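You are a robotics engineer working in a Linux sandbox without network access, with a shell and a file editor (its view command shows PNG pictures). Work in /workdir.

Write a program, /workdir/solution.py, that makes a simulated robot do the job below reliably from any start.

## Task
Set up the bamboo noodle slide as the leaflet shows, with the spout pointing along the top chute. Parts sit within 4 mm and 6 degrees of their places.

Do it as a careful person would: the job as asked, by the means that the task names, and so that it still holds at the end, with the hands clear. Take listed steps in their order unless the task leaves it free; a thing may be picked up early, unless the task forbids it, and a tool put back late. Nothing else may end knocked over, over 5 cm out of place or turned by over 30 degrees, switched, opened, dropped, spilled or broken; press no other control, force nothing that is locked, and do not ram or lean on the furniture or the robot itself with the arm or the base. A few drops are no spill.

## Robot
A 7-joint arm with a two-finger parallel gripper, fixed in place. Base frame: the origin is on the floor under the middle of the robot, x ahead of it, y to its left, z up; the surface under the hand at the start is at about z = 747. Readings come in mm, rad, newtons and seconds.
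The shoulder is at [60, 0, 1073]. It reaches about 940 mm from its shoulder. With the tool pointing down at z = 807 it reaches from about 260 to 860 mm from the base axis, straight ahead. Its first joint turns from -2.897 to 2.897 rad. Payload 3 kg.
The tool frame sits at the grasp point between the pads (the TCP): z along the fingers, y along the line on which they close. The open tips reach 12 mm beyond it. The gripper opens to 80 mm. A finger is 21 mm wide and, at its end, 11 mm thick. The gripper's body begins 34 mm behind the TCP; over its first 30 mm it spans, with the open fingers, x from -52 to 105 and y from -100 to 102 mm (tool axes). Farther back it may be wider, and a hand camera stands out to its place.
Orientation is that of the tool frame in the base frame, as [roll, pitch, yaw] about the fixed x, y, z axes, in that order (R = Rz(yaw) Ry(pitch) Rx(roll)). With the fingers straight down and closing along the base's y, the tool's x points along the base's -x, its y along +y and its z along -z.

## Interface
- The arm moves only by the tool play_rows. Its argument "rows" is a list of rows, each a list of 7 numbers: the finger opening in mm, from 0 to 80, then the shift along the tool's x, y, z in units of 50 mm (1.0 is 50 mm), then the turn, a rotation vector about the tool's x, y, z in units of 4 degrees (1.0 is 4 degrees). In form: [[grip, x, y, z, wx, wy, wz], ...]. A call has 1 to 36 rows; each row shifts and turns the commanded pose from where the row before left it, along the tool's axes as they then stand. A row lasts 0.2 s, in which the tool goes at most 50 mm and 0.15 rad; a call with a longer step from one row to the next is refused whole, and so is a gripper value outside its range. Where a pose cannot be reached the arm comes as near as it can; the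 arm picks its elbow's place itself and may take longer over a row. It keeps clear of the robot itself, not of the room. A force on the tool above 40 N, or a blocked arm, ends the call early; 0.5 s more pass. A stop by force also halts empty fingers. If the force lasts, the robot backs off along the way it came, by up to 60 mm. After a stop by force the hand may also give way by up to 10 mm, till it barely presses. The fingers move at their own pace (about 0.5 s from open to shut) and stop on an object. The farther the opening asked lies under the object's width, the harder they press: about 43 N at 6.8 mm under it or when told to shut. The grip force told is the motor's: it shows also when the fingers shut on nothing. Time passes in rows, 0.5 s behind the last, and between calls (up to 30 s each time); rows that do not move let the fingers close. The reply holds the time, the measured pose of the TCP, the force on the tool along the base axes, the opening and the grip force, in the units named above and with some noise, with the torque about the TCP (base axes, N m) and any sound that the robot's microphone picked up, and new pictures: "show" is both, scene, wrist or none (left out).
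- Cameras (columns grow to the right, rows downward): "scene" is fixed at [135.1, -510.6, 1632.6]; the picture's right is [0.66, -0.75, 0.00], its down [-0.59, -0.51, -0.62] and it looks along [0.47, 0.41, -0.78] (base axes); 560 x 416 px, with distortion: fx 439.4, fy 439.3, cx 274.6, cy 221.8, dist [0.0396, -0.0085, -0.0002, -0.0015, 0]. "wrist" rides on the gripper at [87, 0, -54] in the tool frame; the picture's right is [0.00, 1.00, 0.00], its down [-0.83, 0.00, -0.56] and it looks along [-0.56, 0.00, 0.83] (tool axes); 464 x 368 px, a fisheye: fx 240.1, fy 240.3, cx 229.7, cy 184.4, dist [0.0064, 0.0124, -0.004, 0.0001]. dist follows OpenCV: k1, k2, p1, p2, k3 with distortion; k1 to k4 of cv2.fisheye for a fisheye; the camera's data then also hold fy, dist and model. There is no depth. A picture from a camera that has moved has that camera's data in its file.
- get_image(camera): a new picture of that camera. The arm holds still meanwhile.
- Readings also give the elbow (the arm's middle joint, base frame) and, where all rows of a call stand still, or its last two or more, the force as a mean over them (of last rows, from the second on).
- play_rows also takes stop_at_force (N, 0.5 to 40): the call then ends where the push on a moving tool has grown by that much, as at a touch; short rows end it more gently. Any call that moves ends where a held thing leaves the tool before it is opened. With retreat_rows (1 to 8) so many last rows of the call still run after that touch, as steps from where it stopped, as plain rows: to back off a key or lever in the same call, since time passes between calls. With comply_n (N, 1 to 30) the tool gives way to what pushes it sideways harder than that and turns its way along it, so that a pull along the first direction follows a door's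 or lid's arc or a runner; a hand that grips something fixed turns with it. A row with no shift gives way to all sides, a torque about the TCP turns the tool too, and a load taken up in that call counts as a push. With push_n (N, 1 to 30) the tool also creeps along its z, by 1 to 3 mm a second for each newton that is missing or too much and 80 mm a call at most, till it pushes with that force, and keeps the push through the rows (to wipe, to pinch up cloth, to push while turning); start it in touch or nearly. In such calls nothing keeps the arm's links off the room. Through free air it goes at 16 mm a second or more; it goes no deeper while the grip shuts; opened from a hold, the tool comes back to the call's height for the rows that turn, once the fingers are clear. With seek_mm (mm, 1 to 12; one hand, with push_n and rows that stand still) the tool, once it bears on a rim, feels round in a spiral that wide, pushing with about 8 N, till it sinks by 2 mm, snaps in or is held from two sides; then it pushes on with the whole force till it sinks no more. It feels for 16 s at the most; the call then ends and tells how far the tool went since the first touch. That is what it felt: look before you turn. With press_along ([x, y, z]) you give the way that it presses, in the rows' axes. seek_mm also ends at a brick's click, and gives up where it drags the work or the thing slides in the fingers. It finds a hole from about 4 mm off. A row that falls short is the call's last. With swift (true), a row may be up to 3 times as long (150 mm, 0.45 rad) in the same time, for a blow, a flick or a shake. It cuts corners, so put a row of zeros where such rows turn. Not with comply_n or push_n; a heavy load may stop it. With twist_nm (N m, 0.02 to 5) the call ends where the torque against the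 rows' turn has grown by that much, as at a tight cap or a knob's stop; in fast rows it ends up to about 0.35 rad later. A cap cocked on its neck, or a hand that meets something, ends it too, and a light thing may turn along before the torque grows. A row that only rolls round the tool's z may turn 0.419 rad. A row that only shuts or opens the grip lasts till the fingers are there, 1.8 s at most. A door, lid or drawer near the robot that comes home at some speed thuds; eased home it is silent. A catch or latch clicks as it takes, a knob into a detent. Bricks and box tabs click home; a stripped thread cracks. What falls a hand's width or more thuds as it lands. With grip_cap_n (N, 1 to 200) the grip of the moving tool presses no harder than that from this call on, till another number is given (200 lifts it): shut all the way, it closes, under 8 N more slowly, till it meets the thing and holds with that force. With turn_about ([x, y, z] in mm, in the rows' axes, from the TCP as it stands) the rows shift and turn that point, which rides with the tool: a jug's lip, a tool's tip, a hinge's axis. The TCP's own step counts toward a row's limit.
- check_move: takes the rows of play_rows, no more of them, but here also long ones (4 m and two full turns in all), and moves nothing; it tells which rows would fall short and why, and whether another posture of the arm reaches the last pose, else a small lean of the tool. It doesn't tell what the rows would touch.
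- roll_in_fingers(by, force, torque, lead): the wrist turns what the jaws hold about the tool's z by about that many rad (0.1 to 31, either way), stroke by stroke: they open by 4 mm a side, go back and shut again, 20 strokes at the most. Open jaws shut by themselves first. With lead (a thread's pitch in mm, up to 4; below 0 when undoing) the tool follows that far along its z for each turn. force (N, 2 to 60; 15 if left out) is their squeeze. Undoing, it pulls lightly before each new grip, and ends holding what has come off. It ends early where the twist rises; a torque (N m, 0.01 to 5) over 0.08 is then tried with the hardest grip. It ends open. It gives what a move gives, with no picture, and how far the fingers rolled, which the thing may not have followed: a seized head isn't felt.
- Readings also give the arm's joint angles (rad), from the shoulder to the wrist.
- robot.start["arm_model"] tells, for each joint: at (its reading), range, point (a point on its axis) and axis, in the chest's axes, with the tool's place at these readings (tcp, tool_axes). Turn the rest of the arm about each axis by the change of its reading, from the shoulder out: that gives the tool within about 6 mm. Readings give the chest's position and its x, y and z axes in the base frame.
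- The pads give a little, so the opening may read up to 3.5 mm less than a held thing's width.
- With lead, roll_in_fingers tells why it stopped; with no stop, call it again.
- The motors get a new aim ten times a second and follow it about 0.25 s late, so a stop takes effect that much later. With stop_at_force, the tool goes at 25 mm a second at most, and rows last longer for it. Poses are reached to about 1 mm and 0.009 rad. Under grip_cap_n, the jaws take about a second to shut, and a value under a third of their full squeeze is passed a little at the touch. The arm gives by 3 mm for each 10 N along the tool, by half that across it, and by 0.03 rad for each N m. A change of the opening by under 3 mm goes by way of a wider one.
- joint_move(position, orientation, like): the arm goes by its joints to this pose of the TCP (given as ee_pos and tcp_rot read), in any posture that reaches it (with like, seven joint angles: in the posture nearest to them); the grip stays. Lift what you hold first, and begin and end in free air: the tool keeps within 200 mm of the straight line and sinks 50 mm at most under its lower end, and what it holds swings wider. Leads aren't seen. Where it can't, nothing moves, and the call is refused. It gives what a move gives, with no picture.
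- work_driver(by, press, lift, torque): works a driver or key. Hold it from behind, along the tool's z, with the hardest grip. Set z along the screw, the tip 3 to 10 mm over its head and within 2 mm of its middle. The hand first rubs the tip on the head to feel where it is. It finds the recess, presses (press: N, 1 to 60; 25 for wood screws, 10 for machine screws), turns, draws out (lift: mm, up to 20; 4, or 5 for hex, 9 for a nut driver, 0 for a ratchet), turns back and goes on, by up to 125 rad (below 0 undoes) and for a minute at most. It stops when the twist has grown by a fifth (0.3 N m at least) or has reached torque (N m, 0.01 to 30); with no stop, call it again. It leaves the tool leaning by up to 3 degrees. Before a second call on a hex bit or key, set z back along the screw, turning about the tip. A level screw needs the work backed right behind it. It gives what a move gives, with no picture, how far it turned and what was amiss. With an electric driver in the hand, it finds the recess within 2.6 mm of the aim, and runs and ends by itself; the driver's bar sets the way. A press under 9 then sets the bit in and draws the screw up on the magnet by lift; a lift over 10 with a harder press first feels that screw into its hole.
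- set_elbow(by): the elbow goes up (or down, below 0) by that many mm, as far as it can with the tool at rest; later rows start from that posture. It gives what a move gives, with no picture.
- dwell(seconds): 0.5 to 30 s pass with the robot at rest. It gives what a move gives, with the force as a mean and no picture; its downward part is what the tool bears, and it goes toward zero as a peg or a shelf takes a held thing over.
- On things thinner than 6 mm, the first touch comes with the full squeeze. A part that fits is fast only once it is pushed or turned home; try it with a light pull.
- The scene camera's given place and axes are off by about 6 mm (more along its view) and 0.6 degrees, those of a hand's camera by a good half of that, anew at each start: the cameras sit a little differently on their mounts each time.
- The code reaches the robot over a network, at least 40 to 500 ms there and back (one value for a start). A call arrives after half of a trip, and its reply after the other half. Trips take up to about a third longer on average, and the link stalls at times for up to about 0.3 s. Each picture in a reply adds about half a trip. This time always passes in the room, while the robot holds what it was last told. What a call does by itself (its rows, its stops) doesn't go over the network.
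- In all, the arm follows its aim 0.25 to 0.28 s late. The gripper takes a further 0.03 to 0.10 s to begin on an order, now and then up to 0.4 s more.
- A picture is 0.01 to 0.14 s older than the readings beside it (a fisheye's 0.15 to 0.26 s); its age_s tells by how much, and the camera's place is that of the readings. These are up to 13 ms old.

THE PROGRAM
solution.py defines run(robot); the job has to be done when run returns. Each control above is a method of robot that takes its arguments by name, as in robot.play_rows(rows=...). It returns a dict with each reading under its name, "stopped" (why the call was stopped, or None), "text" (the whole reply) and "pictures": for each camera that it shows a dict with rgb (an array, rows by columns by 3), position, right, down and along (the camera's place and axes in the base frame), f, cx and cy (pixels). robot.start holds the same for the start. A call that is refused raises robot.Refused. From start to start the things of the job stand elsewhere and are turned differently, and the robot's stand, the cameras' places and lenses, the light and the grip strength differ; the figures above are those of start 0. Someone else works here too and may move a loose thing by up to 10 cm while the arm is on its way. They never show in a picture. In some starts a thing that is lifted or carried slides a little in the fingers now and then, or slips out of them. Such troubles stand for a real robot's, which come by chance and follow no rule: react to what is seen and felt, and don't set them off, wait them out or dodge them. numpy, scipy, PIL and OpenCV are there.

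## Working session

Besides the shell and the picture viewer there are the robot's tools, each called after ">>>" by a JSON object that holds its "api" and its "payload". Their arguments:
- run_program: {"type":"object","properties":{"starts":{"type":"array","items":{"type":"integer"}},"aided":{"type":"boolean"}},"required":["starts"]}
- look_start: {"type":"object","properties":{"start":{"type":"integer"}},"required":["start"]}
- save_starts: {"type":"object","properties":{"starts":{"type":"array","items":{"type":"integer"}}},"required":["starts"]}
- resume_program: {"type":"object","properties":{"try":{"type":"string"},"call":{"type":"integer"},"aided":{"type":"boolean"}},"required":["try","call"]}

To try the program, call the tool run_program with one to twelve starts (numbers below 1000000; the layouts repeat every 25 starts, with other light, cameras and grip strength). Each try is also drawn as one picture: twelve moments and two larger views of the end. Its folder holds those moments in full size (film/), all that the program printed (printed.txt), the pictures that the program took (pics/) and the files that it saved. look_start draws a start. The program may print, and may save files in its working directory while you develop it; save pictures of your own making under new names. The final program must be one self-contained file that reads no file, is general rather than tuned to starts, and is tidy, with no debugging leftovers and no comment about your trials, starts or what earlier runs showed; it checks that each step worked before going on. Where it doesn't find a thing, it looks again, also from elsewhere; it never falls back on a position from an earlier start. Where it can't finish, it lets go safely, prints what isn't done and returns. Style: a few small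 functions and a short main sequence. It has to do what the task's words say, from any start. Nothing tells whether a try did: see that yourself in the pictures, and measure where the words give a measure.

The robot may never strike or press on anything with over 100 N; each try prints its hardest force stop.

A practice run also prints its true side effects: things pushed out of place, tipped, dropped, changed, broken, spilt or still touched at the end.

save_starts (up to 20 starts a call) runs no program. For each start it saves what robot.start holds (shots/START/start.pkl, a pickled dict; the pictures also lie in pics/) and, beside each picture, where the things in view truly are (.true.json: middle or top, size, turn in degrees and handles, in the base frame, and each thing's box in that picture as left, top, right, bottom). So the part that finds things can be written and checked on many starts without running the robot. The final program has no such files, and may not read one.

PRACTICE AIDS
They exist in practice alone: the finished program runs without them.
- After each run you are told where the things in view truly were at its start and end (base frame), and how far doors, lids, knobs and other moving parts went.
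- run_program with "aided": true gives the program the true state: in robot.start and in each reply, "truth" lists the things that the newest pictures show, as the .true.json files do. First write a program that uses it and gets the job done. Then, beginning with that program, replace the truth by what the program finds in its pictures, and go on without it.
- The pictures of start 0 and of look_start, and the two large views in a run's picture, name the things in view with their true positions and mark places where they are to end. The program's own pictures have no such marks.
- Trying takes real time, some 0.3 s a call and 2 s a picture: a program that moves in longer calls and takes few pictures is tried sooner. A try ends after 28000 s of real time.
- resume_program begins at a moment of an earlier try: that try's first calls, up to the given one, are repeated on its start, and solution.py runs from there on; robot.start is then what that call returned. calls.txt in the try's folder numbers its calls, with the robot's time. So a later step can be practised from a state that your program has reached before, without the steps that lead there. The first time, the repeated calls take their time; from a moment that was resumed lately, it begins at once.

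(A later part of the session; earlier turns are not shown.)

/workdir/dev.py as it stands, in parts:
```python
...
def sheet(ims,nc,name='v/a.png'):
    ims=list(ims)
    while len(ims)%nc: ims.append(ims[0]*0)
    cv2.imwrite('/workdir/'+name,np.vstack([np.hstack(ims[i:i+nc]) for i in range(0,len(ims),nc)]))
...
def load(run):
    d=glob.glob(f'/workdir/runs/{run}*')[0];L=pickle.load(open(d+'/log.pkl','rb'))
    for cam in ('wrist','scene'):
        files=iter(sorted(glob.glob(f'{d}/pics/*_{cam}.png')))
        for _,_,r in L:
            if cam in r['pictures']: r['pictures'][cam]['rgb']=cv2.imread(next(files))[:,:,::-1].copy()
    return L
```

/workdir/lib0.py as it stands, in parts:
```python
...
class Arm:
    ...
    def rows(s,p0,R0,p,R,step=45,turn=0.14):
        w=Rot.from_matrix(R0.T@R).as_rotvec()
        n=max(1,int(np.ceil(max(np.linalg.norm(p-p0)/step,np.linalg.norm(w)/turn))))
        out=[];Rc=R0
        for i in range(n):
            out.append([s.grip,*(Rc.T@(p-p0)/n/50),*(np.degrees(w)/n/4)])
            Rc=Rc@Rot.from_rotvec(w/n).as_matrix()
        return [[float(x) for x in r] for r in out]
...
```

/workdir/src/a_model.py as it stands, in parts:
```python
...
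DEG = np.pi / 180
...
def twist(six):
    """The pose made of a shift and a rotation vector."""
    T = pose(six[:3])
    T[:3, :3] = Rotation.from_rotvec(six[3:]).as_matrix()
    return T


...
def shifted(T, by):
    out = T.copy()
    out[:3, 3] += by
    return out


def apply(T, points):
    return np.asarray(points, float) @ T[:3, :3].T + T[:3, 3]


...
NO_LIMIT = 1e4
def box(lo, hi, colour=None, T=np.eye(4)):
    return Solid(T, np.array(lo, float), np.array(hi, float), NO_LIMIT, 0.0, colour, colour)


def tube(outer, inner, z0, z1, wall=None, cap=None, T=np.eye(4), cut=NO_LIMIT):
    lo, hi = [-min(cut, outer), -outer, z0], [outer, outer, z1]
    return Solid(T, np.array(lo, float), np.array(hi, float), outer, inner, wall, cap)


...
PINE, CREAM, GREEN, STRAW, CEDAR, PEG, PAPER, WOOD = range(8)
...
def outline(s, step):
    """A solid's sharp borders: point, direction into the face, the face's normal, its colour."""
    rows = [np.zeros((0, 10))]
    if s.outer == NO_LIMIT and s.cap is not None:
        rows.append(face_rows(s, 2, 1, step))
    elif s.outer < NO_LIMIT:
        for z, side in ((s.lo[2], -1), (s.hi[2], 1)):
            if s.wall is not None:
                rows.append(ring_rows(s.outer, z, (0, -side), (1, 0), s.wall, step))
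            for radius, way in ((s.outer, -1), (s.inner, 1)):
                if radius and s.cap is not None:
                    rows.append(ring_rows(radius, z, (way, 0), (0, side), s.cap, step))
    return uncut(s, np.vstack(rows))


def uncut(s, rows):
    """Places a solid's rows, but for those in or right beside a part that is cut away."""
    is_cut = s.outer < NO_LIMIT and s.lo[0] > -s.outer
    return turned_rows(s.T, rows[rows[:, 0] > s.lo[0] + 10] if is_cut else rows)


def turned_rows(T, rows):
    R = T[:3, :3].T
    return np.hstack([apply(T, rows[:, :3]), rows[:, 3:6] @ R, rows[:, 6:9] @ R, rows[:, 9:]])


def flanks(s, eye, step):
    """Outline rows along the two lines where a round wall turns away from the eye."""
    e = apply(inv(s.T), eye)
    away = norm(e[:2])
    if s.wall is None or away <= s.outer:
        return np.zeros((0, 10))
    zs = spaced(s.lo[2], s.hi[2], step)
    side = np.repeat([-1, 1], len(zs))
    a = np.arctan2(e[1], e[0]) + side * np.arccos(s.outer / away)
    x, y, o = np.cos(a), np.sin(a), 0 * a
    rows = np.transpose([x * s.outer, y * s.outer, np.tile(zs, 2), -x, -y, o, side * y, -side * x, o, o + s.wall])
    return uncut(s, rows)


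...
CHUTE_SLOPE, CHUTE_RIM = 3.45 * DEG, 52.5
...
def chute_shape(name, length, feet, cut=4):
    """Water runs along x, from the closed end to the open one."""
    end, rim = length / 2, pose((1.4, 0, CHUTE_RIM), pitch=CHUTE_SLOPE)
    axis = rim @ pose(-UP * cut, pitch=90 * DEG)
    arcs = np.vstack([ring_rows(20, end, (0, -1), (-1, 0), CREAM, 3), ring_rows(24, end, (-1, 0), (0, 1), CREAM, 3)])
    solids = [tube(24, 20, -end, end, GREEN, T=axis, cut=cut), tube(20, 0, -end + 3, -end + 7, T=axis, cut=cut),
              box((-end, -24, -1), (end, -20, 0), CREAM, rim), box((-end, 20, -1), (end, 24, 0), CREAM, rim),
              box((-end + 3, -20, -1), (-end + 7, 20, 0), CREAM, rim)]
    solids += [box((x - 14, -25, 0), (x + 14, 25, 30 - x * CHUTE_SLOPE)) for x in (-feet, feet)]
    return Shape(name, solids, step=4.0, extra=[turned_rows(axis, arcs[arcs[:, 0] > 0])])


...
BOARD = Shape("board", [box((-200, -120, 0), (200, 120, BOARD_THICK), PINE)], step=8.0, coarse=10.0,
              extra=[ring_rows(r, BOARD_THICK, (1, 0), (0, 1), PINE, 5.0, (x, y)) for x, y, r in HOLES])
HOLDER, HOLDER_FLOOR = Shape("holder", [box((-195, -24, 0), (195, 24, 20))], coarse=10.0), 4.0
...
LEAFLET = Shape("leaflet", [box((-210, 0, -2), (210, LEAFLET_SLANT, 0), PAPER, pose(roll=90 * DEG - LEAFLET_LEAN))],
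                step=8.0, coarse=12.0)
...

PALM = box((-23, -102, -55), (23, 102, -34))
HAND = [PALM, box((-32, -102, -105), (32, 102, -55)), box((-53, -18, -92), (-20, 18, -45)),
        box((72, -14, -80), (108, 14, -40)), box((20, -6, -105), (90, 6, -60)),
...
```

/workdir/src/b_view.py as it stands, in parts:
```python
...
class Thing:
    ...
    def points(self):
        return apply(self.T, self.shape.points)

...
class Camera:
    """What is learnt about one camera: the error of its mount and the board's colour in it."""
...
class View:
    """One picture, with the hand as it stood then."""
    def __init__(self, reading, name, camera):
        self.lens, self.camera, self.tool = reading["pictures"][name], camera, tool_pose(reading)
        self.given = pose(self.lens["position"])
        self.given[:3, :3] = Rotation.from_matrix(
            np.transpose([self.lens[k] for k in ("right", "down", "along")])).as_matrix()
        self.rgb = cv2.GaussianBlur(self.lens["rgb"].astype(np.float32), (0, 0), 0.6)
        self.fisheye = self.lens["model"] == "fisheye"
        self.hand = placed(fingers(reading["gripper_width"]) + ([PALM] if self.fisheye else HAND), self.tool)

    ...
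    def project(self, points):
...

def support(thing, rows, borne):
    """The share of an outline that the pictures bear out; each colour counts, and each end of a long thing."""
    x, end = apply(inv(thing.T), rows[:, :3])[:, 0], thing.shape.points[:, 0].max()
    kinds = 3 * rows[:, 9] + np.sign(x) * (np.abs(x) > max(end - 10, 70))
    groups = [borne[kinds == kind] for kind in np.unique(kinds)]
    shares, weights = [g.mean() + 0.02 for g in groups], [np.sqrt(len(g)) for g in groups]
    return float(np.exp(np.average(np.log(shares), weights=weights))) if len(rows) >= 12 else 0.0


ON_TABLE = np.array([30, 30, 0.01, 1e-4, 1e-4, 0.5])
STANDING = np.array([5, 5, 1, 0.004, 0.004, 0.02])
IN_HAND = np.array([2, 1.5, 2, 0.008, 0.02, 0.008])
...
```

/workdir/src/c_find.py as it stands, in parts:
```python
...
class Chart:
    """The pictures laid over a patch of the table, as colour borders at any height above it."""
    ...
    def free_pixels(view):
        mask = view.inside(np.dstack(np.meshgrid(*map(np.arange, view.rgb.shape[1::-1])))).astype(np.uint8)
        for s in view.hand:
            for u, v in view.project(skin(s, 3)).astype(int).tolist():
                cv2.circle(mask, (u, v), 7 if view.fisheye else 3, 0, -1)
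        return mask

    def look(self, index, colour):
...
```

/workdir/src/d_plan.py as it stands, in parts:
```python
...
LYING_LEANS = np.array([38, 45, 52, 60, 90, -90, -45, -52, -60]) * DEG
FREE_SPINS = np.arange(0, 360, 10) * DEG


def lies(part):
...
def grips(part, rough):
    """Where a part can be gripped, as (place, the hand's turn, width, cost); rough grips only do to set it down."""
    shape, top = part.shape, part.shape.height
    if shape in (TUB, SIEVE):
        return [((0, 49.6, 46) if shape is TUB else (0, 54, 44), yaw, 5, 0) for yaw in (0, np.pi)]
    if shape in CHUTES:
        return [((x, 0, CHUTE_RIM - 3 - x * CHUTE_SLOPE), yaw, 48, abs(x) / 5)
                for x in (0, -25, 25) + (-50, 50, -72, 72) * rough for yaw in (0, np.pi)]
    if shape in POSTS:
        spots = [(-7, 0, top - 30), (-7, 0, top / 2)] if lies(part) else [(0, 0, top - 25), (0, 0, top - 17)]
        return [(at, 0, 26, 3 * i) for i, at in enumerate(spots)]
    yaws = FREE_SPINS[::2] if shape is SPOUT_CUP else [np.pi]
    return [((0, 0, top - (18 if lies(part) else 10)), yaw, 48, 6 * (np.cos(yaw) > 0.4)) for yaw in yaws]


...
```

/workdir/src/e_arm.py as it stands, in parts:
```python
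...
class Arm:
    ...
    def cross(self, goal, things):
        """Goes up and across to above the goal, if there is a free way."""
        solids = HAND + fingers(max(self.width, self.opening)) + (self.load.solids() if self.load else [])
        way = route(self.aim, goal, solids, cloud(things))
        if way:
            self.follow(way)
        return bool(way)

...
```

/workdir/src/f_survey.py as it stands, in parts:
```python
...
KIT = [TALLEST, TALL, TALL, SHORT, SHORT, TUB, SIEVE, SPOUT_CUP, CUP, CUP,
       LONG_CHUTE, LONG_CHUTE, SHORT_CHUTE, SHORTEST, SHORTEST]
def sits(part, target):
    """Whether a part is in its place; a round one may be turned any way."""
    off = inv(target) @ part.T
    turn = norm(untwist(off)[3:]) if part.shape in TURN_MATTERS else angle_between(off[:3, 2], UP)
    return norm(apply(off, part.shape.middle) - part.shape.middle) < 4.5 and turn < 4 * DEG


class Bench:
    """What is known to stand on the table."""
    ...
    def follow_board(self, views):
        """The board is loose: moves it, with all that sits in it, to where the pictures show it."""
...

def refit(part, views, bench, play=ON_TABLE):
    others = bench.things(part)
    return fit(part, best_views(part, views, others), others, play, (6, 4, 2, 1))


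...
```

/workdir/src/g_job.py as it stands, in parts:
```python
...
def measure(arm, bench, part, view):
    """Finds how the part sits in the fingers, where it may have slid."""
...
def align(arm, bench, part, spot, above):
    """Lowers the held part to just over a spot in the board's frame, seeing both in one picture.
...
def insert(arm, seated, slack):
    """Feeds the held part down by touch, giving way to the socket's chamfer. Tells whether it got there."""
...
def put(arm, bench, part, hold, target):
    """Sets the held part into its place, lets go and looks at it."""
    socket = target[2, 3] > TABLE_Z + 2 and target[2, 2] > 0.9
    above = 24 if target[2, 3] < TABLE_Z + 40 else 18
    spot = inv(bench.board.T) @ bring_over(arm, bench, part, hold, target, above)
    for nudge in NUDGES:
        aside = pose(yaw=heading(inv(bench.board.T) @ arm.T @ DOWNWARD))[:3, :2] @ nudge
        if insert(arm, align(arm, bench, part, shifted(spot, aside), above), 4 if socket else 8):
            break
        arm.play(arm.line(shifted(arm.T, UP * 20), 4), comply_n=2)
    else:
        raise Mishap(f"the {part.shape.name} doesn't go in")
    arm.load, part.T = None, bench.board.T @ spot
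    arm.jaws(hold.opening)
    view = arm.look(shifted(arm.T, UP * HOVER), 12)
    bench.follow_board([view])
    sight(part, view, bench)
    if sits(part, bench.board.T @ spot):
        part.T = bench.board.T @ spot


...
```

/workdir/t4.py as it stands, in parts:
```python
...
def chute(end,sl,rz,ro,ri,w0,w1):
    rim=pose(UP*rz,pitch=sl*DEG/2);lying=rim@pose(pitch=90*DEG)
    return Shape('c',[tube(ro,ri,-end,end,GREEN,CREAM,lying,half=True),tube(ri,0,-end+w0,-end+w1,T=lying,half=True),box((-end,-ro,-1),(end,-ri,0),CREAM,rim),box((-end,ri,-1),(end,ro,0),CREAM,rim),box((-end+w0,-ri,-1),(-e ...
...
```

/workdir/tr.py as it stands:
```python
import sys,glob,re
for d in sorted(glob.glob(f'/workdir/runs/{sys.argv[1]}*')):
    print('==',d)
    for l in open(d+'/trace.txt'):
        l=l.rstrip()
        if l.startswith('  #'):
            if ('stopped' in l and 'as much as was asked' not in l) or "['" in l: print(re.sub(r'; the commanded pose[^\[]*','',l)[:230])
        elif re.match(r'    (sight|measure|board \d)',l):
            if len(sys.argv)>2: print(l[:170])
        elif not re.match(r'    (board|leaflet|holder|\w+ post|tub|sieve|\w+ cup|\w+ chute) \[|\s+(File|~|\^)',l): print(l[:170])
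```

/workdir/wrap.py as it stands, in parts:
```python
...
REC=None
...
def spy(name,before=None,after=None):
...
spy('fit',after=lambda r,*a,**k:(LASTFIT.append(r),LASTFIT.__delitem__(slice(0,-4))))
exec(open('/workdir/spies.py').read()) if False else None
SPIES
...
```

```bash
cd /workdir && python - <<'E'
p='src/a_model.py';s=open(p).read()
s=s.replace('''    return uncut(s, np.vstack(rows))


def uncut(s, rows):
    """Places a solid's rows, but for those in or right beside a part that is cut away."""
    is_cut = s.outer < NO_LIMIT and s.lo[0] > -s.outer
    return turned_rows(s.T, rows[rows[:, 0] > s.lo[0] + 10] if is_cut else rows)
''','''    return turned_rows(s.T, np.vstack(rows))
''')
s=s.replace("    return uncut(s, rows)\n","    return turned_rows(s.T, rows)\n")
s=s.replace("tube(24, 20, -end, end, GREEN, T=axis, cut=cut)","tube(24, 20, -end, end, T=axis, cut=cut)")
open(p,'w').write(s)
p='src/b_view.py';s=open(p).read()
a=s.index('def support');b=s.index('ON_TABLE =')
s=s[:a]+'''def support(thing, rows, borne):
    """The share of an outline that the pictures bear out; each colour counts, and each end of a chute."""
    own = turned_rows(inv(thing.T), rows)
    across = np.abs(np.cross(own[:, 3:6], own[:, 6:9])[:, 0]) < 0.5
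    kinds = np.where(across & (thing.shape in CHUTES), np.sign(own[:, 0]) - 2, rows[:, 9])
    shares = [borne[kinds == kind].mean() + 0.02 for kind in np.unique(kinds)]
    weights = [np.sqrt((kinds == kind).sum()) * (3 if kind < 0 else 1) for kind in np.unique(kinds)]
    return float(np.exp(np.average(np.log(shares), weights=weights))) if len(rows) >= 12 else 0.0


'''+s[b:]
s=s.replace("([PALM] if self.fisheye else HAND)","([PALM_SEEN] if self.fisheye else HAND)")
open(p,'w').write(s)
p='src/a_model.py';s=open(p).read()
s=s.replace('''PALM = box((-23, -102, -55), (23, 102, -34))
HAND = [PALM, box(''','''PALM_SEEN = box((-23, -102, -55), (23, 102, -38))
HAND = [box((-23, -102, -55), (23, 102, -34)), box(''')
open(p,'w').write(s)
E
cat t6.py t9.py; ls runs; cat > t11.py <<'E'
from dev import *
L=load('017');cam=Camera();cam.mount=twist(np.array([3.,-.6,1.1,.4/57,.1/57,.2/57]));cam.tint=np.array([-.11,-.27],'f')
ims=[]
for k in (208,216):
    r=L[k][2];v=View(r,'wrist',cam);m=Chart.free_pixels(v);im=r['pictures']['wrist']['rgb'][:,:,::-1].copy();im[m==0,0]//=2
    for u in v.project(apply(v.tool,[(23,y,-38) for y in range(-100,101,5)])): cv2.circle(im,tuple(u.round().astype(int)),1,(0,0,255),-1)
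    ims.append(cv2.resize(im[::-1,::-1][:150],None,fx=2,fy=2))
sheet(ims,2)
E
python t11.py
```

```text
from dev import *
for s in map(int,sys.argv[1:]):
    L=pickle.load(open(f'runs/008_start{s}/log.pkl','rb'));cam=Camera();V=[View(r,'wrist',cam) for r in L[1:]]
    b,TT,leaf=layout(s);TT.append(leaf)
    t0=time.time()
    board=Thing(BOARD,b.T@pose((3,-3,0),0.01));learn_tint(board,V);calibrate(board,V);learn_tint(board,V)
    chart=Chart(V[:7],board.T@pose((0,90,0)),680,360)
    found=[board];out=[]
    for shape in (TALLEST,TALL,TALL,SHORT,SHORT,TUB,SIEVE,LEAFLET,SPOUT_CUP,CUP,CUP,LONG_CHUTE,LONG_CHUTE,SHORT_CHUTE,SHORTEST,SHORTEST):
        f=search(chart,shape,found,pose(UP*(4 if shape in POSTS[1:] else 0)),least=0)
        if f is None: out.append(shape.name+' NONE');continue
        found.append(f.thing)
        d,k=min((norm((f.thing.T-t.T)[:2,3]),i) for i,t in enumerate(TT) if t.shape is shape)
        a=wrap(heading(f.thing.T)-heading(TT[k].T))/DEG if shape in (*CHUTES,SPOUT_CUP,LEAFLET) else 0
        out.append(f"{f.support:.2f}"+(f"[{shape.name} {d:.0f} {a:.0f}]" if d>3.5 or abs(a)>3 else ''))
    print(s,round(time.time()-t0),'s',' '.join(out),flush=True)
from dev import *
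def gap(p,target,O):
    pl=plan(p,target,O);return (pl.gap if pl else -99),pl
for s in map(int,sys.argv[1:]):
    b,P,leaf=layout(s);loose=list(P);out=[];t0=time.time();spots=[]
    oth=lambda *x:[b,leaf]+[o for o in P if o not in x]
    def carry(p,pl,target):
        r=route(pl.pick,pl.place,HAND+fingers(pl.hold.width)+placed(p.shape.solids,inv(pl.pick)@p.T),cloud(oth(p)))
        if pl.gap<12 or r is None or abs(polar(pl.pick)[4])>.5: out.append(f'{p.shape.name}:{pl.gap:.0f}/{polar(pl.pick)[4]/DEG:.0f}'+(' NOROUTE' if r is None else ''))
        if p.T[2,3]<748: spots.append(pose(p.T[:3,3]))
        p.T=target
    for shape,spot in STEPS:
        target=b.T@spot
        for k in range(6):
            (g,pl),p=max([(gap(p,target,oth(p)),p) for p in loose if p.shape is shape],key=lambda c:c[0][0])
            if g>=7: break
            C=[o for o in loose if o.shape in POSTS and o.shape.height>shape.height and norm(o.T[:2,3]-p.T[:2,3])<330]
            C=[(gap(p,target,oth(p,o))[0]+o.shape.height/100,o) for o in C]
            if not C: break
            o=max(C,key=lambda c:c[0])[1]
            sp=max(spots,key=lambda T:min(norm(q.T[:2,3]-T[:2,3]) for q in P if q is not o))
            g2,pl2=gap(o,sp,oth(o));out.append(f'park {o.shape.name[:-5]} ({g:.0f})')
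            if pl2 is None: out.append('NOPARK');break
            carry(o,pl2,sp)
        if pl is None: out.append(f'{shape.name}:NONE r{norm(p.T[:2,3]):.0f}');p.T=target
        else: carry(p,pl,target)
        loose.remove(p)
    print(s,round(time.time()-t0),'s',' | '.join(out),flush=True)
002_start1
004_start0
005_start5
006_start0
007_start5
008_start0
008_start1
008_start14
008_start17
008_start2
008_start24
008_start3
008_start4
008_start5
008_start6
008_start7
008_start9
009_start17
010_start0
011_start0
012_start0
013_start0
014_start0
015_start0
016_start0
017_start0
```

View /workdir/v/a.png

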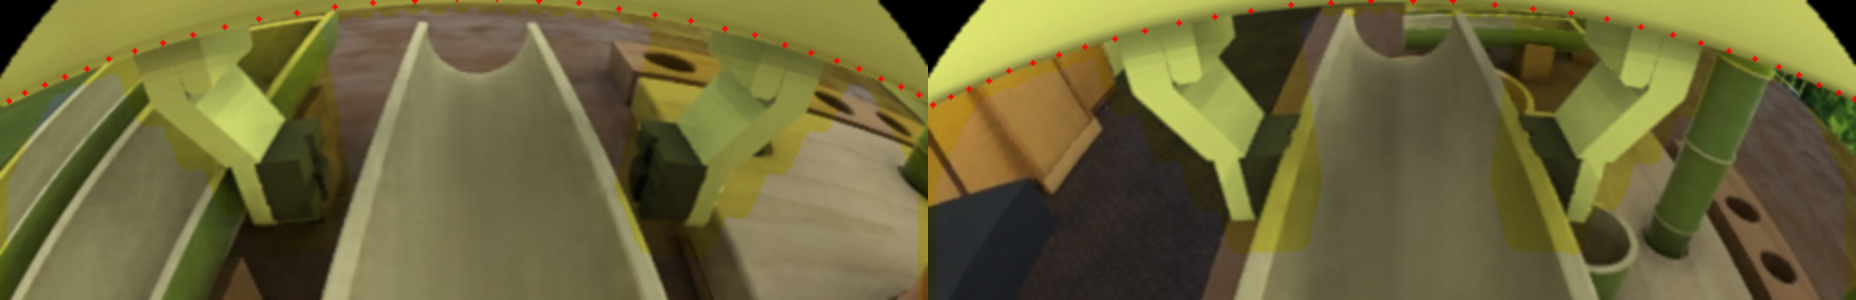

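```bash
cd /workdir && sed -i 's/,least=0)/)/; s/if f is None:/if f.thing is None:/' t6.py && (OMP_NUM_THREADS=1 python t6.py 0 1 2 3 4 5 > /tmp/a.txt & OMP_NUM_THREADS=1 python t6.py 6 7 9 14 17 24 > /tmp/b.txt; wait; cat /tmp/a.txt /tmp/b.txt)
```

```text
0 39 s 0.57 0.59 0.55 0.61 0.54 1.02 0.92 0.87 0.67 0.83 0.75 1.00 0.81 0.97 0.69 0.61
1 35 s 0.64 0.69 0.65 0.67 0.65 0.96 0.90 0.75 0.58 0.79 0.43 1.01 0.88 0.95 0.64 0.63
2 35 s 0.51 0.61 0.42 0.54 0.49[short post 4 0] 0.86 0.80 0.72 0.66[spout cup 4 3] 0.65 0.63 0.98 0.64 0.79 0.51[shortest post 4 0] 0.40[shortest post 4 0]
3 32 s 0.60 0.64 0.61 0.65 0.57 1.02 0.92 0.80 0.81 0.66 0.49 1.00 0.94 0.86 0.70 0.65
4 39 s 0.48 0.56 0.48 0.52 0.52 0.45[tub 7 0] 0.83 0.82 0.40 0.74 0.63 0.89 0.77 0.90 0.58 0.52
5 43 s 0.54 0.56 0.51 0.61 0.51 0.84 0.93 0.72[leaflet 5 -1] 0.46 0.81 0.48 0.95 0.78 0.86 0.50 0.42
6 39 s 0.59 0.63 0.62 0.65 0.57 0.96 0.89 0.85[leaflet 4 -1] 0.85[spout cup 1 5] 0.86 0.80 0.90 0.80 0.76 0.72 0.60
7 32 s 0.54 0.58 0.55 0.64 0.52 0.88 0.90 0.79 0.78 0.78 0.66 0.90 0.81 0.79 0.61 0.58
9 33 s 0.51 0.58 0.52 0.57 0.48 1.02 0.92 0.80[leaflet 4 0] 0.70 0.66 0.64 0.97 0.83 0.91 0.62 0.54
14 33 s 0.50 0.51 0.44 0.52 0.47 0.83 0.83 0.78 0.42[spout cup 2 -3] 0.66 0.62 0.92 0.86 0.82 0.61 0.48
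17 33 s 0.59 0.65 0.56 0.70 0.55 1.00 0.93 0.89 0.80 0.84 0.76 0.94 0.88 0.86 0.60 0.60
24 42 s 0.47 0.54 0.46 0.51 0.47 1.02 0.88 0.81[leaflet 4 -0] 0.61[spout cup 1 -4] 0.67 0.60 0.86 0.77 0.87 0.53 0.52
```

```bash
cd /workdir && python - <<'E'
p='src/d_plan.py';s=open(p).read()
a=s.index("    if shape in CHUTES:\n        return [((x, 0, CHUTE_RIM");b=s.index("    if shape in POSTS:\n        spots")
s=s[:a]+'''    if shape in CHUTES:
        end = shape.points[:, 0].max()
        return [((x, 0, CHUTE_RIM - 3 - x * CHUTE_SLOPE), yaw, 48, abs(x) / 10 + 10 * (end + x * np.cos(yaw) > IN_SIGHT))
                for x in (0, -25, 25, -50, 50) + (-72, 72) * rough for yaw in (0, np.pi) if abs(x) < end - 40 * (not rough)]
'''+s[b:]
s=s.replace("FREE_SPINS = np.arange(0, 360, 10) * DEG\n","FREE_SPINS = np.arange(0, 360, 10) * DEG\nIN_SIGHT = 90.0  # how far behind the fingers the camera sees a held chute's end\n")
open(p,'w').write(s)
p='src/b_view.py';s=open(p).read()
s=s.replace("STANDING = np","UPRIGHT = np.array([30, 30, 1, 1e-4, 1e-4, 0.5])\nSTANDING = np")
open(p,'w').write(s)
p='src/f_survey.py';s=open(p).read()
s=s.replace("def refit(part, views, bench, play=ON_TABLE)","def refit(part, views, bench, play=UPRIGHT)")
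open(p,'w').write(s)
p='src/g_job.py';s=open(p).read()
s=s.replace('''        if insert(arm, align(arm, bench, part, shifted(spot, aside), above), 4 if socket else 8):
            break
''','''        if insert(arm, align(arm, bench, part, shifted(spot, aside), above), 4 if socket else 8):
            view = arm.look()
            measure(arm, bench, part, view)
            if not socket or sits(part, bench.follow_board([view]) @ spot):
                break
''')
open(p,'w').write(s)
p='spies.py';s=open(p).read()
s+='''
def dump_state(arm,bench,*a):
    pickle.dump(dict(mount=arm.camera.mount,tint=arm.camera.tint,extent=bench.extent,fix=[(t.shape.name,t.T) for t in bench.fixtures],parts=[(t.shape.name,t.T) for t in bench.parts]),open(f'state{len(REC.log)-1}.pkl','wb'))
spy('next_move',before=lambda bench,*a:dump_state(ARM[0],bench))
ARM=[0];_ai=Arm.__init__
Arm.__init__=lambda s,r:(ARM.__setitem__(0,s),_ai(s,r))[1]
def resume_from(path):
    def survey(arm):
        d=pickle.load(open(path,'rb'));S={s.name:s for s in (*KIT,BOARD,HOLDER,LEAFLET)};arm.camera.mount,arm.camera.tint=d['mount'],d['tint']
        fx=[Thing(S[n],T) for n,T in d['fix']];b=Bench(fx[0]);b.fixtures=fx;b.parts=[Thing(S[n],T) for n,T in d['parts']];b.extent=d['extent'];arm.opening=arm.width;return b
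    globals()['survey']=survey
'''
open(p,'w').write(s)
E
python build.py wrap.py
```

```text
(no output)
```

>>> {"api": "run_program", "payload": {"starts": [0,1], "aided": true}}

```text
start 0: the program ran to its end; ended at 990 s after 349 calls; force stops 0; side effects: none; picture: runs/018_start0/film.png
truly, at the start (base frame, mm): socket board middle [591.0, 0.0, 760.0], turned -90.0 degrees; shortest bamboo post middle [861.0, 4.0, 782.0], turned -39.0 degrees; shortest bamboo post middle [776.0, -233.0, 782.0], turned -169.0 degrees; short bamboo post middle [759.0, 0.0, 809.0], turned -90.0 degrees; short bamboo post middle [760.0, -168.0, 809.0], turned -90.0 degrees; tall bamboo post middle [758.0, 168.0, 832.0], turned -90.0 degrees; tall bamboo post middle [759.0, -56.0, 832.0], turned -90.0 degrees; tallest bamboo post middle [759.0, 56.0, 857.0], turned -90.0 degrees; long bamboo chute middle [581.0, 264.0, 777.0], turned 2.0 degrees; short bamboo chute middle [608.0, 343.0, 776.0], turned -180.0 degrees; long bamboo chute middle [660.0, 414.0, 777.0], turned 179.0 degrees; bamboo dipping cup middle [768.0, -383.0, 774.0], turned -85.0 degrees; bamboo dipping cup middle [620.0, -421.0, 774.0], turned 9.0 degrees; bamboo spout cup middle [498.0, -430.0, 786.0], turned -83.0 degrees; small cedar tub middle [521.0, -293.0, 772.0], turned -114.0 degrees; woven noodle sieve middle [678.0, -278.0, 768.0], turned -93.0 degrees
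truly, at the end (base frame, mm): socket board middle [591.0, 0.0, 760.0], turned -90.0 degrees; shortest bamboo post middle [521.0, -100.0, 790.0], turned 132.0 degrees; shortest bamboo post middle [521.0, 20.0, 790.0], turned -38.0 degrees; short bamboo post middle [656.0, -145.0, 813.0], turned 130.0 degrees; short bamboo post middle [576.0, -144.0, 813.0], turned -77.0 degrees; tall bamboo post middle [667.0, 60.0, 836.0], turned -79.0 degrees; tall bamboo post middle [666.0, -60.0, 836.0], turned -100.0 degrees; tallest bamboo post middle [667.0, 170.0, 861.0], turned -70.0 degrees; long bamboo chute middle [666.0, -1.0, 935.0], turned -90.0 degrees; short bamboo chute middle [615.0, -145.0, 888.0], turned 180.0 degrees; long bamboo chute middle [521.0, -39.0, 843.0], turned 90.0 degrees; bamboo dipping cup middle [595.0, 19.0, 782.0], turned 14.0 degrees; bamboo dipping cup middle [594.0, -60.0, 782.0], turned 19.0 degrees; bamboo spout cup middle [665.0, 151.0, 994.0], turned -92.0 degrees; small cedar tub middle [537.0, 126.0, 780.0], turned -62.0 degrees; woven noodle sieve middle [536.0, 125.0, 798.0], turned -51.0 degrees
cpu 125

start 1: the program ran to its end; ended at 2132 s after 658 calls; force stops 0; side effects: none; picture: runs/018_start1/film.png
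truly, at the start (base frame, mm): socket board middle [384.0, 407.0, 760.0], turned -47.0 degrees; shortest bamboo post middle [547.0, 712.0, 782.0], turned 79.0 degrees; shortest bamboo post middle [536.0, 616.0, 782.0], turned -128.0 degrees; short bamboo post middle [516.0, 535.0, 809.0], turned -42.0 degrees; short bamboo post middle [640.0, 421.0, 809.0], turned -42.0 degrees; tall bamboo post middle [392.0, 648.0, 832.0], turned -42.0 degrees; tall bamboo post middle [557.0, 497.0, 832.0], turned -42.0 degrees; tallest bamboo post middle [475.0, 572.0, 857.0], turned -42.0 degrees; long bamboo chute middle [239.0, 623.0, 777.0], turned 43.0 degrees; short bamboo chute middle [182.0, 668.0, 776.0], turned -136.0 degrees; long bamboo chute middle [143.0, 734.0, 777.0], turned 43.0 degrees; bamboo dipping cup middle [629.0, 16.0, 774.0], turned -43.0 degrees; bamboo dipping cup middle [823.0, 149.0, 774.0], turned 23.0 degrees; bamboo spout cup middle [716.0, 64.0, 786.0], turned -12.0 degrees; small cedar tub middle [593.0, 199.0, 772.0], turned -40.0 degrees; woven noodle sieve middle [710.0, 297.0, 768.0], turned -117.0 degrees
truly, at the end (base frame, mm): socket board middle [384.0, 406.0, 760.0], turned -47.0 degrees; shortest bamboo post middle [547.0, 712.0, 782.0], turned 78.0 degrees; shortest bamboo post middle [533.0, 612.0, 782.0], turned 177.0 degrees; short bamboo post middle [516.0, 535.0, 809.0], turned -42.0 degrees; short bamboo post middle [640.0, 421.0, 809.0], turned -42.0 degrees; tall bamboo post middle [392.0, 648.0, 832.0], turned -42.0 degrees; tall bamboo post middle [557.0, 497.0, 832.0], turned -42.0 degrees; tallest bamboo post middle [571.0, 146.0, 853.0], turned -83.0 degrees; long bamboo chute middle [239.0, 623.0, 777.0], turned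 43.0 degrees; short bamboo chute middle [182.0, 668.0, 776.0], turned -136.0 degrees; long bamboo chute middle [143.0, 734.0, 777.0], turned 43.0 degrees; bamboo dipping cup middle [427.0, 364.0, 782.0], turned 27.0 degrees; bamboo dipping cup middle [373.0, 422.0, 782.0], turned 33.0 degrees; bamboo spout cup middle [716.0, 64.0, 786.0], turned -12.0 degrees; small cedar tub middle [259.0, 460.0, 780.0], turned 0.0 degrees; woven noodle sieve middle [259.0, 459.0, 798.0], turned -77.0 degrees
<run_path>.Defeat: too many mishaps
cpu 330
```

```bash
cd /workdir && python tr.py 018 | grep -v "insert True"
```

```text
== /workdir/runs/018_start0
SURVEY mount [ 3.1 -0.4  1.1  0.4  0.1  0.2] [-0.1 -0.3] est-true [ 1.   0.3 -0. ] tilt 0.0/0 yaw -0.2
CARRY #18 tub [294 -70   0] to [-125  -55    8] gap 29 pick [-6.  0.] place [ 2. -0.] cost 0.0
CARRY #34 sieve [278  88   0] to [-125  -55   30] gap 22 pick [-4.  0.] place [ 2. -0.] cost 0.0
CARRY #48 dipping cup [384 177   0] to [-20   3   8] gap 20 pick [-3. 12.] place [68. 12.] cost 0.6
CARRY #62 dipping cup [420  30   0] to [60  3  8] gap 24 pick [-6.  0.] place [-24.  -0.] cost 0.0
CARRY #76 shortest post [233 186   0] to [-20 -70   8] gap 9 pick [-23.   0.] place [48. -0.] cost 0.0
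    insert False [-0.1 -1.2 16.6]
    insert False [2.6 2.2 5.4]
    insert False [-0.2  0.1 17.3]
    insert False [ 0.4 -0.2 16.4]
    insert False [-0.5 -0.9 16.7]
    insert False [0.3 0.6 4.4]
    insert False [ 0.1 -0.1 16.5]
MISHAP the shortest post doesn't go in (last fit 0.89/130)
CARRY #155 shortest post [233 184   0] to [-20 -70   8] gap 17 pick [67. 24.] place [98. 24.] cost 5.5
CARRY #171 tallest post [-56 168   4] to [360  80   0] gap 30 pick [-4.  0.] place [-2. -0.] cost 0.0
CARRY #186 shortest post [ -5 271   0] to [100 -70   8] gap 16 pick [180. -12.] place [  1. -12.] cost 3.6
CARRY #207 short post [168 168   4] to [145 -15   8] gap 27 pick [-28.   0.] place [-6. -0.] cost 0.0
CARRY #224 short post [  1 169   4] to [145  65   8] gap 16 pick [140. -24.] place [ 12. -24.] cost 2.5
CARRY #240 tall post [ 56 168   4] to [60 75  8] gap 30 pick [4. 0.] place [-5. -0.] cost 0.0
CARRY #257 tall post [-169  167    4] to [-60  75   8] gap 19 pick [-3. -0.] place [15. -0.] cost 0.0
CARRY #273 tallest post [361  78   0] to [-170   75    8] gap 30 pick [-2. -0.] place [ 6. -0.] cost 0.0
CARRY #289 long chute [-414   70    0] to [ 40 -70  66] gap 21 pick [149.  -0.] place [100.  -0.] cost 5.0
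CARRY #304 short chute [-343   17    0] to [145  25 112] gap 25 pick [-29.  -0.] place [13. -0.] cost 3.0
CARRY #319 long chute [-264  -12    0] to [  0  75 158] gap 14 pick [-25.   0.] place [-95.  -0.] cost 5.0
CARRY #333 spout cup [412 -94   0] to [-170   75  208] gap 30 pick [57. -0.] place [-5. -0.] cost 0.0
== /workdir/runs/018_start1
SURVEY mount [ 0.5  3.  -2.7 -0.7  0.1 -0. ] [-0.1 -0.2] est-true [-0.7  0.4 -0. ] tilt 0.0/0 yaw 0.0
CARRY #18 tub [295  11   0] to [-125  -55    8] gap 27 pick [-0. -0.] place [ 7. -0.] cost 0.0
MISHAP the tub isn't where it was (last fit 0.10/178)
FIND tub found [303 -50   1] est-true [-0.9  0.5  1.3] tilt 0.4/0
CARRY #27 tub [303 -50   1] to [-125  -55    8] gap 27 pick [2. 0.] place [ 7. -0.] cost 0.0
CARRY #42 sieve [303 163   0] to [-125  -55   30] gap 22 pick [ 5. -0.] place [ 8. -0.] cost 0.0
CARRY #56 dipping cup [488 144   0] to [-20   3   8] gap 19 pick [ 3. -0.] place [-26.  -0.] cost 0.0
CARRY #70 dipping cup [453 -88   0] to [60  3  8] gap 16 pick [ 2. -0.] place [33. -0.] cost 0.0
CARRY #84 tallest post [-59 180   4] to [320 -40   0] gap 30 pick [ 3. -0.] place [-1. -0.] cost 0.0
CARRY #101 shortest post [-49 254   0] to [-20 -70   8] gap 15 pick [184.   0.] place [43. -0.] cost 0.0
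    insert False [-0.   0.8 16. ]
    insert False [ 1.   1.1 15.9]
    insert False [ 1.5 -0.3 16. ]
    insert False [ 0.8  0.5 15.7]
    insert False [-0.4  2.4  4.3]
    insert False [ 0.4  0.3 15.6]
MISHAP the shortest post doesn't go in (last fit 0.93/134)
CARRY #183 shortest post [-47 253   0] to [-20 -70   8] gap 13 pick [184.   0.] place [44. -0.] cost 0.0
    insert False [ 1.   1.1 15.6]
    insert False [ 0.6  0.6 14.7]
    insert False [ 1.2 -0.7 15.8]
    insert False [-0.4 -0.7 15.6]
    insert False [ 0.1  0.6 15.7]
    insert False [-0.6  1.9  4.4]
    insert False [ 0.7  0.5 15.8]
MISHAP the shortest post doesn't go in (last fit 0.91/135)
CARRY #262 shortest post [-45 252   0] to [-20 -70   8] gap 11 pick [184.   0.] place [44. -0.] cost 0.0
    insert False [ 1.2 -0.1 16.2]
    insert False [-0.   0.6 15.3]
    insert False [ 0.6  0.3 16.1]
    insert False [ 1.   0.1 16.2]
    insert False [ 0.4  0.2 16. ]
    insert False [-0.   2.8  4.2]
    insert False [ 0.8  0.  16.2]
MISHAP the shortest post doesn't go in (last fit 0.90/136)
FIND shortest post found [-49 252   0] est-true [-0.1  1.1  0.4] tilt 2.8/0
CARRY #334 shortest post [-49 252   0] to [-20 -70   8] gap 16 pick [ 74. -10.] place [-56. -12.] cost 0.6
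MISHAP no free way to the shortest post (last fit 0.67/249)
CARRY #346 shortest post [-50 251   0] to [-20 -70   8] gap 16 pick [ 74. -10.] place [-56. -12.] cost 0.6
MISHAP no free way to the shortest post (last fit 0.00/0)
CARRY #358 shortest post [-50 252   0] to [-20 -70   8] gap 16 pick [ 74. -10.] place [-56. -12.] cost 0.6
MISHAP no free way to the shortest post (last fit 0.00/0)
CARRY #370 shortest post [-49 252   0] to [-20 -70   8] gap 16 pick [ 74. -10.] place [-56. -12.] cost 0.6
MISHAP no free way to the shortest post (last fit 0.00/0)
CARRY #382 shortest post [-49 252   0] to [-20 -70   8] gap 16 pick [ 74. -10.] place [-56. -12.] cost 0.6
MISHAP no free way to the shortest post (last fit 0.00/0)
CARRY #394 shortest post [-49 252   0] to [-20 -70   8] gap 16 pick [ 74. -10.] place [-56. -12.] cost 0.6
MISHAP no free way to the shortest post (last fit 0.00/0)
CARRY #406 shortest post [-49 252   0] to [-20 -70   8] gap 16 pick [ 74. -10.] place [-56. -12.] cost 0.6
MISHAP no free way to the shortest post (last fit 0.00/0)
CARRY #418 shortest post [-49 252   0] to [-20 -70   8] gap 16 pick [ 74. -10.] place [-56. -12.] cost 0.6
MISHAP no free way to the shortest post (last fit 0.00/0)
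CARRY #430 shortest post [-49 252   0] to [-20 -70   8] gap 16 pick [ 74. -10.] place [-56. -12.] cost 0.6
MISHAP no free way to the shortest post (last fit 0.00/0)
CARRY #442 shortest post [-49 252   0] to [-20 -70   8] gap 16 pick [ 74. -10.] place [-56. -12.] cost 0.6
MISHAP no free way to the shortest post (last fit 0.00/0)
CARRY #454 shortest post [-49 252   0] to [-20 -70   8] gap 16 pick [ 74. -10.] place [-56. -12.] cost 0.6
MISHAP no free way to the shortest post (last fit 0.00/0)
CARRY #466 shortest post [-49 252   0] to [-20 -70   8] gap 16 pick [ 74. -10.] place [-56. -12.] cost 0.6
MISHAP no free way to the shortest post (last fit 0.00/0)
CARRY #478 shortest post [-49 252   0] to [-20 -70   8] gap 16 pick [ 74. -10.] place [-56. -12.] cost 0.6
MISHAP no free way to the shortest post (last fit 0.00/0)
CARRY #490 shortest post [-50 252   0] to [-20 -70   8] gap 16 pick [ 74. -10.] place [-56. -12.] cost 0.6
MISHAP no free way to the shortest post (last fit 0.00/0)
CARRY #502 shortest post [-50 252   0] to [-20 -70   8] gap 16 pick [ 74. -10.] place [-56. -12.] cost 0.6
MISHAP no free way to the shortest post (last fit 0.00/0)
CARRY #514 shortest post [-49 252   0] to [-20 -70   8] gap 16 pick [ 74. -10.] place [-56. -12.] cost 0.6
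MISHAP no free way to the shortest post (last fit 0.00/0)
CARRY #526 shortest post [-49 252   0] to [-20 -70   8] gap 16 pick [ 74. -10.] place [-56. -12.] cost 0.6
MISHAP no free way to the shortest post (last fit 0.00/0)
CARRY #538 shortest post [-49 252   0] to [-20 -70   8] gap 16 pick [ 74. -10.] place [-56. -12.] cost 0.6
MISHAP no free way to the shortest post (last fit 0.00/0)
CARRY #550 shortest post [-49 252   0] to [-20 -70   8] gap 16 pick [ 74. -10.] place [-56. -12.] cost 0.6
MISHAP no free way to the shortest post (last fit 0.00/0)
CARRY #562 shortest post [-49 252   0] to [-20 -70   8] gap 16 pick [ 74. -10.] place [-56. -12.] cost 0.6
MISHAP no free way to the shortest post (last fit 0.00/0)
CARRY #574 shortest post [-49 252   0] to [-20 -70   8] gap 16 pick [ 74. -10.] place [-56. -12.] cost 0.6
MISHAP no free way to the shortest post (last fit 0.00/0)
CARRY #586 shortest post [-50 252   0] to [-20 -70   8] gap 16 pick [ 74. -10.] place [-56. -12.] cost 0.6
MISHAP no free way to the shortest post (last fit 0.00/0)
CARRY #598 shortest post [-49 251   0] to [-20 -70   8] gap 16 pick [ 74. -10.] place [-56. -12.] cost 0.6
MISHAP no free way to the shortest post (last fit 0.00/0)
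CARRY #610 shortest post [-49 252   0] to [-20 -70   8] gap 16 pick [ 74. -10.] place [-56. -12.] cost 0.6
MISHAP no free way to the shortest post (last fit 0.00/0)
CARRY #622 shortest post [-49 252   0] to [-20 -70   8] gap 16 pick [ 74. -10.] place [-56. -12.] cost 0.6
MISHAP no free way to the shortest post (last fit 0.00/0)
CARRY #634 shortest post [-49 252   0] to [-20 -70   8] gap 16 pick [ 74. -10.] place [-56. -12.] cost 0.6
MISHAP no free way to the shortest post (last fit 0.00/0)
CARRY #646 shortest post [-49 252   0] to [-20 -70   8] gap 16 pick [ 74. -10.] place [-56. -12.] cost 0.6
MISHAP no free way to the shortest post (last fit 0.00/0)
Traceback (most recent call last):
<run_path>.Defeat: too many mishaps
```

```bash
cd /workdir && ls -la --time-style=full-iso runs/018_start0 runs/018_start1 | grep -E "solution|log.pkl|state18|film.png"; python tr.py 018_start0 v | sed -n '/CARRY #76/,/CARRY #155/p' | head -70
```

```text
-rw-r--r--  1 agent agent 1604412 1970-01-01 00:00:00.000000000 +0000 film.png
-rw-r--r--  1 agent agent 1493509 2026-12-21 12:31:57.649592677 +0000 log.pkl
-rw-r--r--  1 agent agent   62728 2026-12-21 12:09:41.507037697 +0000 solution.py
-rw-r--r--  1 agent agent    3734 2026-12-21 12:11:26.087011634 +0000 state18.pkl
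-rw-r--r--  1 agent agent    3734 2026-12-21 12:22:11.597769638 +0000 state186.pkl
-rw-r--r--  1 agent agent 1748224 1970-01-01 00:00:00.000000000 +0000 film.png
-rw-r--r--  1 agent agent 2869569 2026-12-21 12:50:18.013630601 +0000 log.pkl
-rw-r--r--  1 agent agent   62728 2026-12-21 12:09:41.413068302 +0000 solution.py
-rw-r--r--  1 agent agent    3785 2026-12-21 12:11:31.029701719 +0000 state18.pkl
-rw-r--r--  1 agent agent    3785 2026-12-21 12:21:33.937909297 +0000 state183.pkl
CARRY #76 shortest post [233 186   0] to [-20 -70   8] gap 9 pick [-23.   0.] place [48. -0.] cost 0.0
    sight 0.61/116 est-true [ 2.2 -0.9  0.1] tilt 0.0/0
    sight 0.57/117 est-true [ 2.4 -0.5  0.3] tilt 0.0/0
    sight 0.54/118 est-true [ 2.8 -0.9  0.2] tilt 0.0/0
    measure 0.62/103 d [-0.7 -0.5 -1.1  0.7  0.6 -0. ] est-true [ 2.3  2.2 -0. ] tilt 0.6/1
    measure 0.55/96 d [-0.3  0.5  0.3  0.3  0.4 -0. ] est-true [ 1.7  2.  -0.1] tilt 0.8/1
    board 0.90/148 [-0.7 -0.1 -0.2  0.2  0.3  0.3] est-true [1. 1. 0.] tilt 0.0/0 yaw 0.1
    measure 0.56/100 d [-0.8 -0.3 -0.  -0.1  0.2  0. ] est-true [ 2.1  2.6 -0. ] tilt 0.3/1
    board 0.95/142 [-0.1  0.3 -0.2  0.2  0.3 -0. ] est-true [1.3 1.1 0. ] tilt 0.0/0 yaw 0.1
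    measure 0.53/95 d [ 0.4  0.3 -0.  -0.2  0.1  0. ] est-true [1.7 2.4 0.7] tilt 0.4/1
    board 0.88/139 [ 0.1 -0.2 -0.2  0.2  0.2 -0. ] est-true [1.1 1.  0. ] tilt 0.0/0 yaw 0.0
    insert True [0.8 1.1 0.8]
    measure 0.05/60 d [-5.1 -0.3  3.8  0.  13.1 -0. ] est-true [ 3.7  4.9 -3.4] tilt 13.0/1
    board 0.94/127 [ 0.3 -1.5  0.8 -0.  -0.1 -0.2] est-true [-0.4  0.7  0. ] tilt 0.0/0 yaw -0.2
    measure 0.56/83 d [-5.1 -0.1  2.2 -0.1 -1.8  0. ] est-true [ 8.3  8.9 -2.6] tilt 1.8/14
    board 0.91/130 [ 0.3  1.5 -0.2  0.1  0.2  0.2] est-true [1.1 0.4 0. ] tilt 0.0/0 yaw -0.0
    measure 0.50/84 d [ 0.1  0.1  0.1 -0.1 -0.3  0. ] est-true [ 8.4  9.2 -3.1] tilt 0.7/13
    board 0.90/126 [-0.1  0.  -0.2  0.1  0.3 -0. ] est-true [1.1 0.5 0. ] tilt 0.0/0 yaw -0.0
    measure 0.46/91 d [-0.1 -0.2 -0.  -0.3 -0.2  0.1] est-true [ 8.3  9.2 -3.2] tilt 1.0/13
    board 0.90/125 [-0.4  0.3 -0.1  0.1  0.3  0.1] est-true [1.4 0.8 0. ] tilt 0.0/0 yaw 0.0
    measure 0.46/89 d [ 0.5 -0.1 -0.  -0.2 -0.1  0. ] est-true [ 8.4  8.8 -3.4] tilt 0.5/12
    board 0.92/122 [ 0.3 -0.1 -0.3  0.1  0.3  0. ] est-true [1.3 0.5 0. ] tilt 0.0/0 yaw 0.0
    insert False [-0.1 -1.2 16.6]
    measure 0.09/79 d [-5.4 -0.5  1.2 -0.4  6.8  0.2] est-true [11.1 11.9 -5. ] tilt 7.0/12
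    board 0.91/138 [-0.1 -0.1 -0.3  0.2  0.3 -0. ] est-true [1.2 0.6 0. ] tilt 0.0/0 yaw -0.0
    measure 0.64/73 d [ 0.  -0.3  0.3 -0.4 -0.4  0.1] est-true [11.9 11.4 -2.8] tilt 0.9/19
    board 0.92/125 [-0.1  0.1 -0.4  0.   0.3  0.1] est-true [1.3 0.7 0. ] tilt 0.0/0 yaw 0.0
    insert False [2.6 2.2 5.4]
    measure 0.62/72 d [-0.2 -0.1 -0.1 -0.2 -0.2  0.1] est-true [11.2 11.5 -2.8] tilt 0.7/19
    board 0.89/135 [ 0.2 -0.1 -0.3  0.1  0.3 -0. ] est-true [1.2 0.6 0. ] tilt 0.0/0 yaw 0.0
    measure 0.56/75 d [ 0.3  0.6 -0.4  0.2 -0.4 -0.1] est-true [11.2 12.2 -2.2] tilt 1.0/19
    board 0.90/126 [-0.4 -0.1  0.   0.1  0.3  0. ] est-true [1.1 1.  0. ] tilt 0.0/0 yaw 0.0
    measure 0.57/73 d [ 0.5  0.3  0.4  0.3 -0.3 -0.1] est-true [10.4 11.5 -2.6] tilt 0.8/18
    board 0.91/123 [ 0.2  0.3 -0.3  0.   0.3  0. ] est-true [1.4 0.9 0. ] tilt 0.0/0 yaw 0.1
    insert False [-0.2  0.1 17.3]
    measure 0.60/73 d [ 0.4 -0.8  0.3 -0.3 -0.4  0.1] est-true [10.8 11.1 -3.4] tilt 0.6/17
    board 0.89/133 [ 0.1 -0.4 -0.5  0.1  0.3 -0. ] est-true [1.  0.7 0. ] tilt 0.0/0 yaw 0.0
    measure 0.61/70 d [ 0.3 -0.1  0.2 -0.3 -0.5  0.1] est-true [10.6 10.7 -3.5] tilt 0.9/17
    board 0.91/125 [-0.2  0.1 -0.5  0.   0.3  0. ] est-true [1.1 0.9 0. ] tilt 0.0/0 yaw 0.0
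    insert False [ 0.4 -0.2 16.4]
    measure 0.64/70 d [ 0.3 -0.2 -0.5 -0.2 -0.4  0.1] est-true [10.8 11.3 -2.9] tilt 0.3/16
    board 0.91/136 [ 0.3  0.2 -0.1  0.1  0.3 -0. ] est-true [1.3 0.6 0. ] tilt 0.0/0 yaw 0.0
    measure 0.61/70 d [ 0.1  0.2  0.2 -0.2 -0.3  0. ] est-true [10.6 11.1 -3.2] tilt 0.6/16
    board 0.91/129 [-0.2 -0.  -0.3  0.1  0.3 -0. ] est-true [1.3 0.8 0. ] tilt 0.0/0 yaw 0.0
    insert False [-0.5 -0.9 16.7]
    measure 0.64/69 d [ 0.  -0.4 -0.1 -0.1 -0.3  0. ] est-true [11.1 10.4 -3.2] tilt 0.3/16
    board 0.92/132 [ 0.4  0.2 -0.4  0.1  0.3 -0.1] est-true [1.5 0.5 0. ] tilt 0.0/0 yaw -0.0
    measure 0.63/69 d [ 0.4  0.2 -0.1  0.  -0.1 -0. ] est-true [10.6 10.8 -2.9] tilt 0.4/16
    board 0.91/129 [-0.2 -0.2 -0.2  0.1  0.3  0. ] est-true [1.3 0.7 0. ] tilt 0.0/0 yaw -0.0
    measure 0.63/69 d [ 0.2  0.   0.1  0.1 -0.  -0. ] est-true [10.6 10.5 -3.8] tilt 0.4/16
    board 0.90/123 [ 0.  -0.1 -0.3  0.1  0.2  0. ] est-true [1.2 0.7 0. ] tilt 0.0/0 yaw 0.0
    measure 0.63/69 d [ 0.   0.  -0.2 -0.  -0.2  0. ] est-true [10.6 10.1 -3.5] tilt 0.6/16
    board 0.91/122 [-0.1  0.  -0.1  0.1  0.2  0. ] est-true [1.2 0.8 0. ] tilt 0.0/0 yaw 0.0
    insert False [0.3 0.6 4.4]
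    measure 0.63/69 d [-0.1 -0.4 -0.1 -0.  -0.1  0. ] est-true [10.3 10.8 -3.1] tilt 0.2/15
    board 0.92/136 [ 0.   0.2 -0.2  0.1  0.3  0. ] est-true [1.5 0.8 0. ] tilt 0.0/0 yaw 0.0
    measure 0.62/69 d [ 0.2  0.3 -0.2  0.   0.1 -0. ] est-true [ 9.6 10.6 -3.5] tilt 0.2/15
    board 0.91/134 [-0.1 -0.3 -0.3  0.1  0.3  0.1] est-true [1.1 0.8 0. ] tilt 0.0/0 yaw 0.1
    measure 0.63/69 d [ 0.1 -0.   0.2 -0.1 -0.1  0. ] est-true [10.1 10.2 -3. ] tilt 0.3/15
    board 0.89/130 [ 0.1  0.2 -0.1  0.1  0.3 -0. ] est-true [1.4 0.7 0. ] tilt 0.0/0 yaw 0.1
    insert False [ 0.1 -0.1 16.5]
MISHAP the shortest post doesn't go in (last fit 0.89/130)
    measure 0.72/70 d [-0.2  0.2  0.2  0.1 -0.4 -0. ] est-true [10.5 10.3 -3.5] tilt 0.5/15
    measure 0.70/70 d [ 0.3  0.1 -0.1 -0.  -0.   0. ] est-true [10.4 11.  -3.4] tilt 0.2/15
    board 1.02/110 [-0.3 -0.6  0.3 -0.   0.1 -0.2] est-true [0.8 1.  0. ] tilt 0.0/0 yaw -0.1
    measure 0.72/69 d [ 0.1 -0.2  0.   0.1 -0.1 -0. ] est-true [ 9.7 10.1 -3.6] tilt 0.2/15
    board 1.02/101 [ 0.3 -0.4  0.5  0.   0.1  0.1] est-true [0.3 0.7 0. ] tilt 0.0/0 yaw -0.0
    insert True [ 0.7 -0.5 -1.6]
    measure 0.68/69 d [-0.2 -0.   0.2 -0.1 -0.1  0. ] est-true [10.7 10.5 -3.7] tilt 0.3/15
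    board 1.01/147 [-0.   0.3  0.4 -0.   0.1 -0.1] est-true [0.6 0.8 0. ] tilt 0.0/0 yaw -0.1
```

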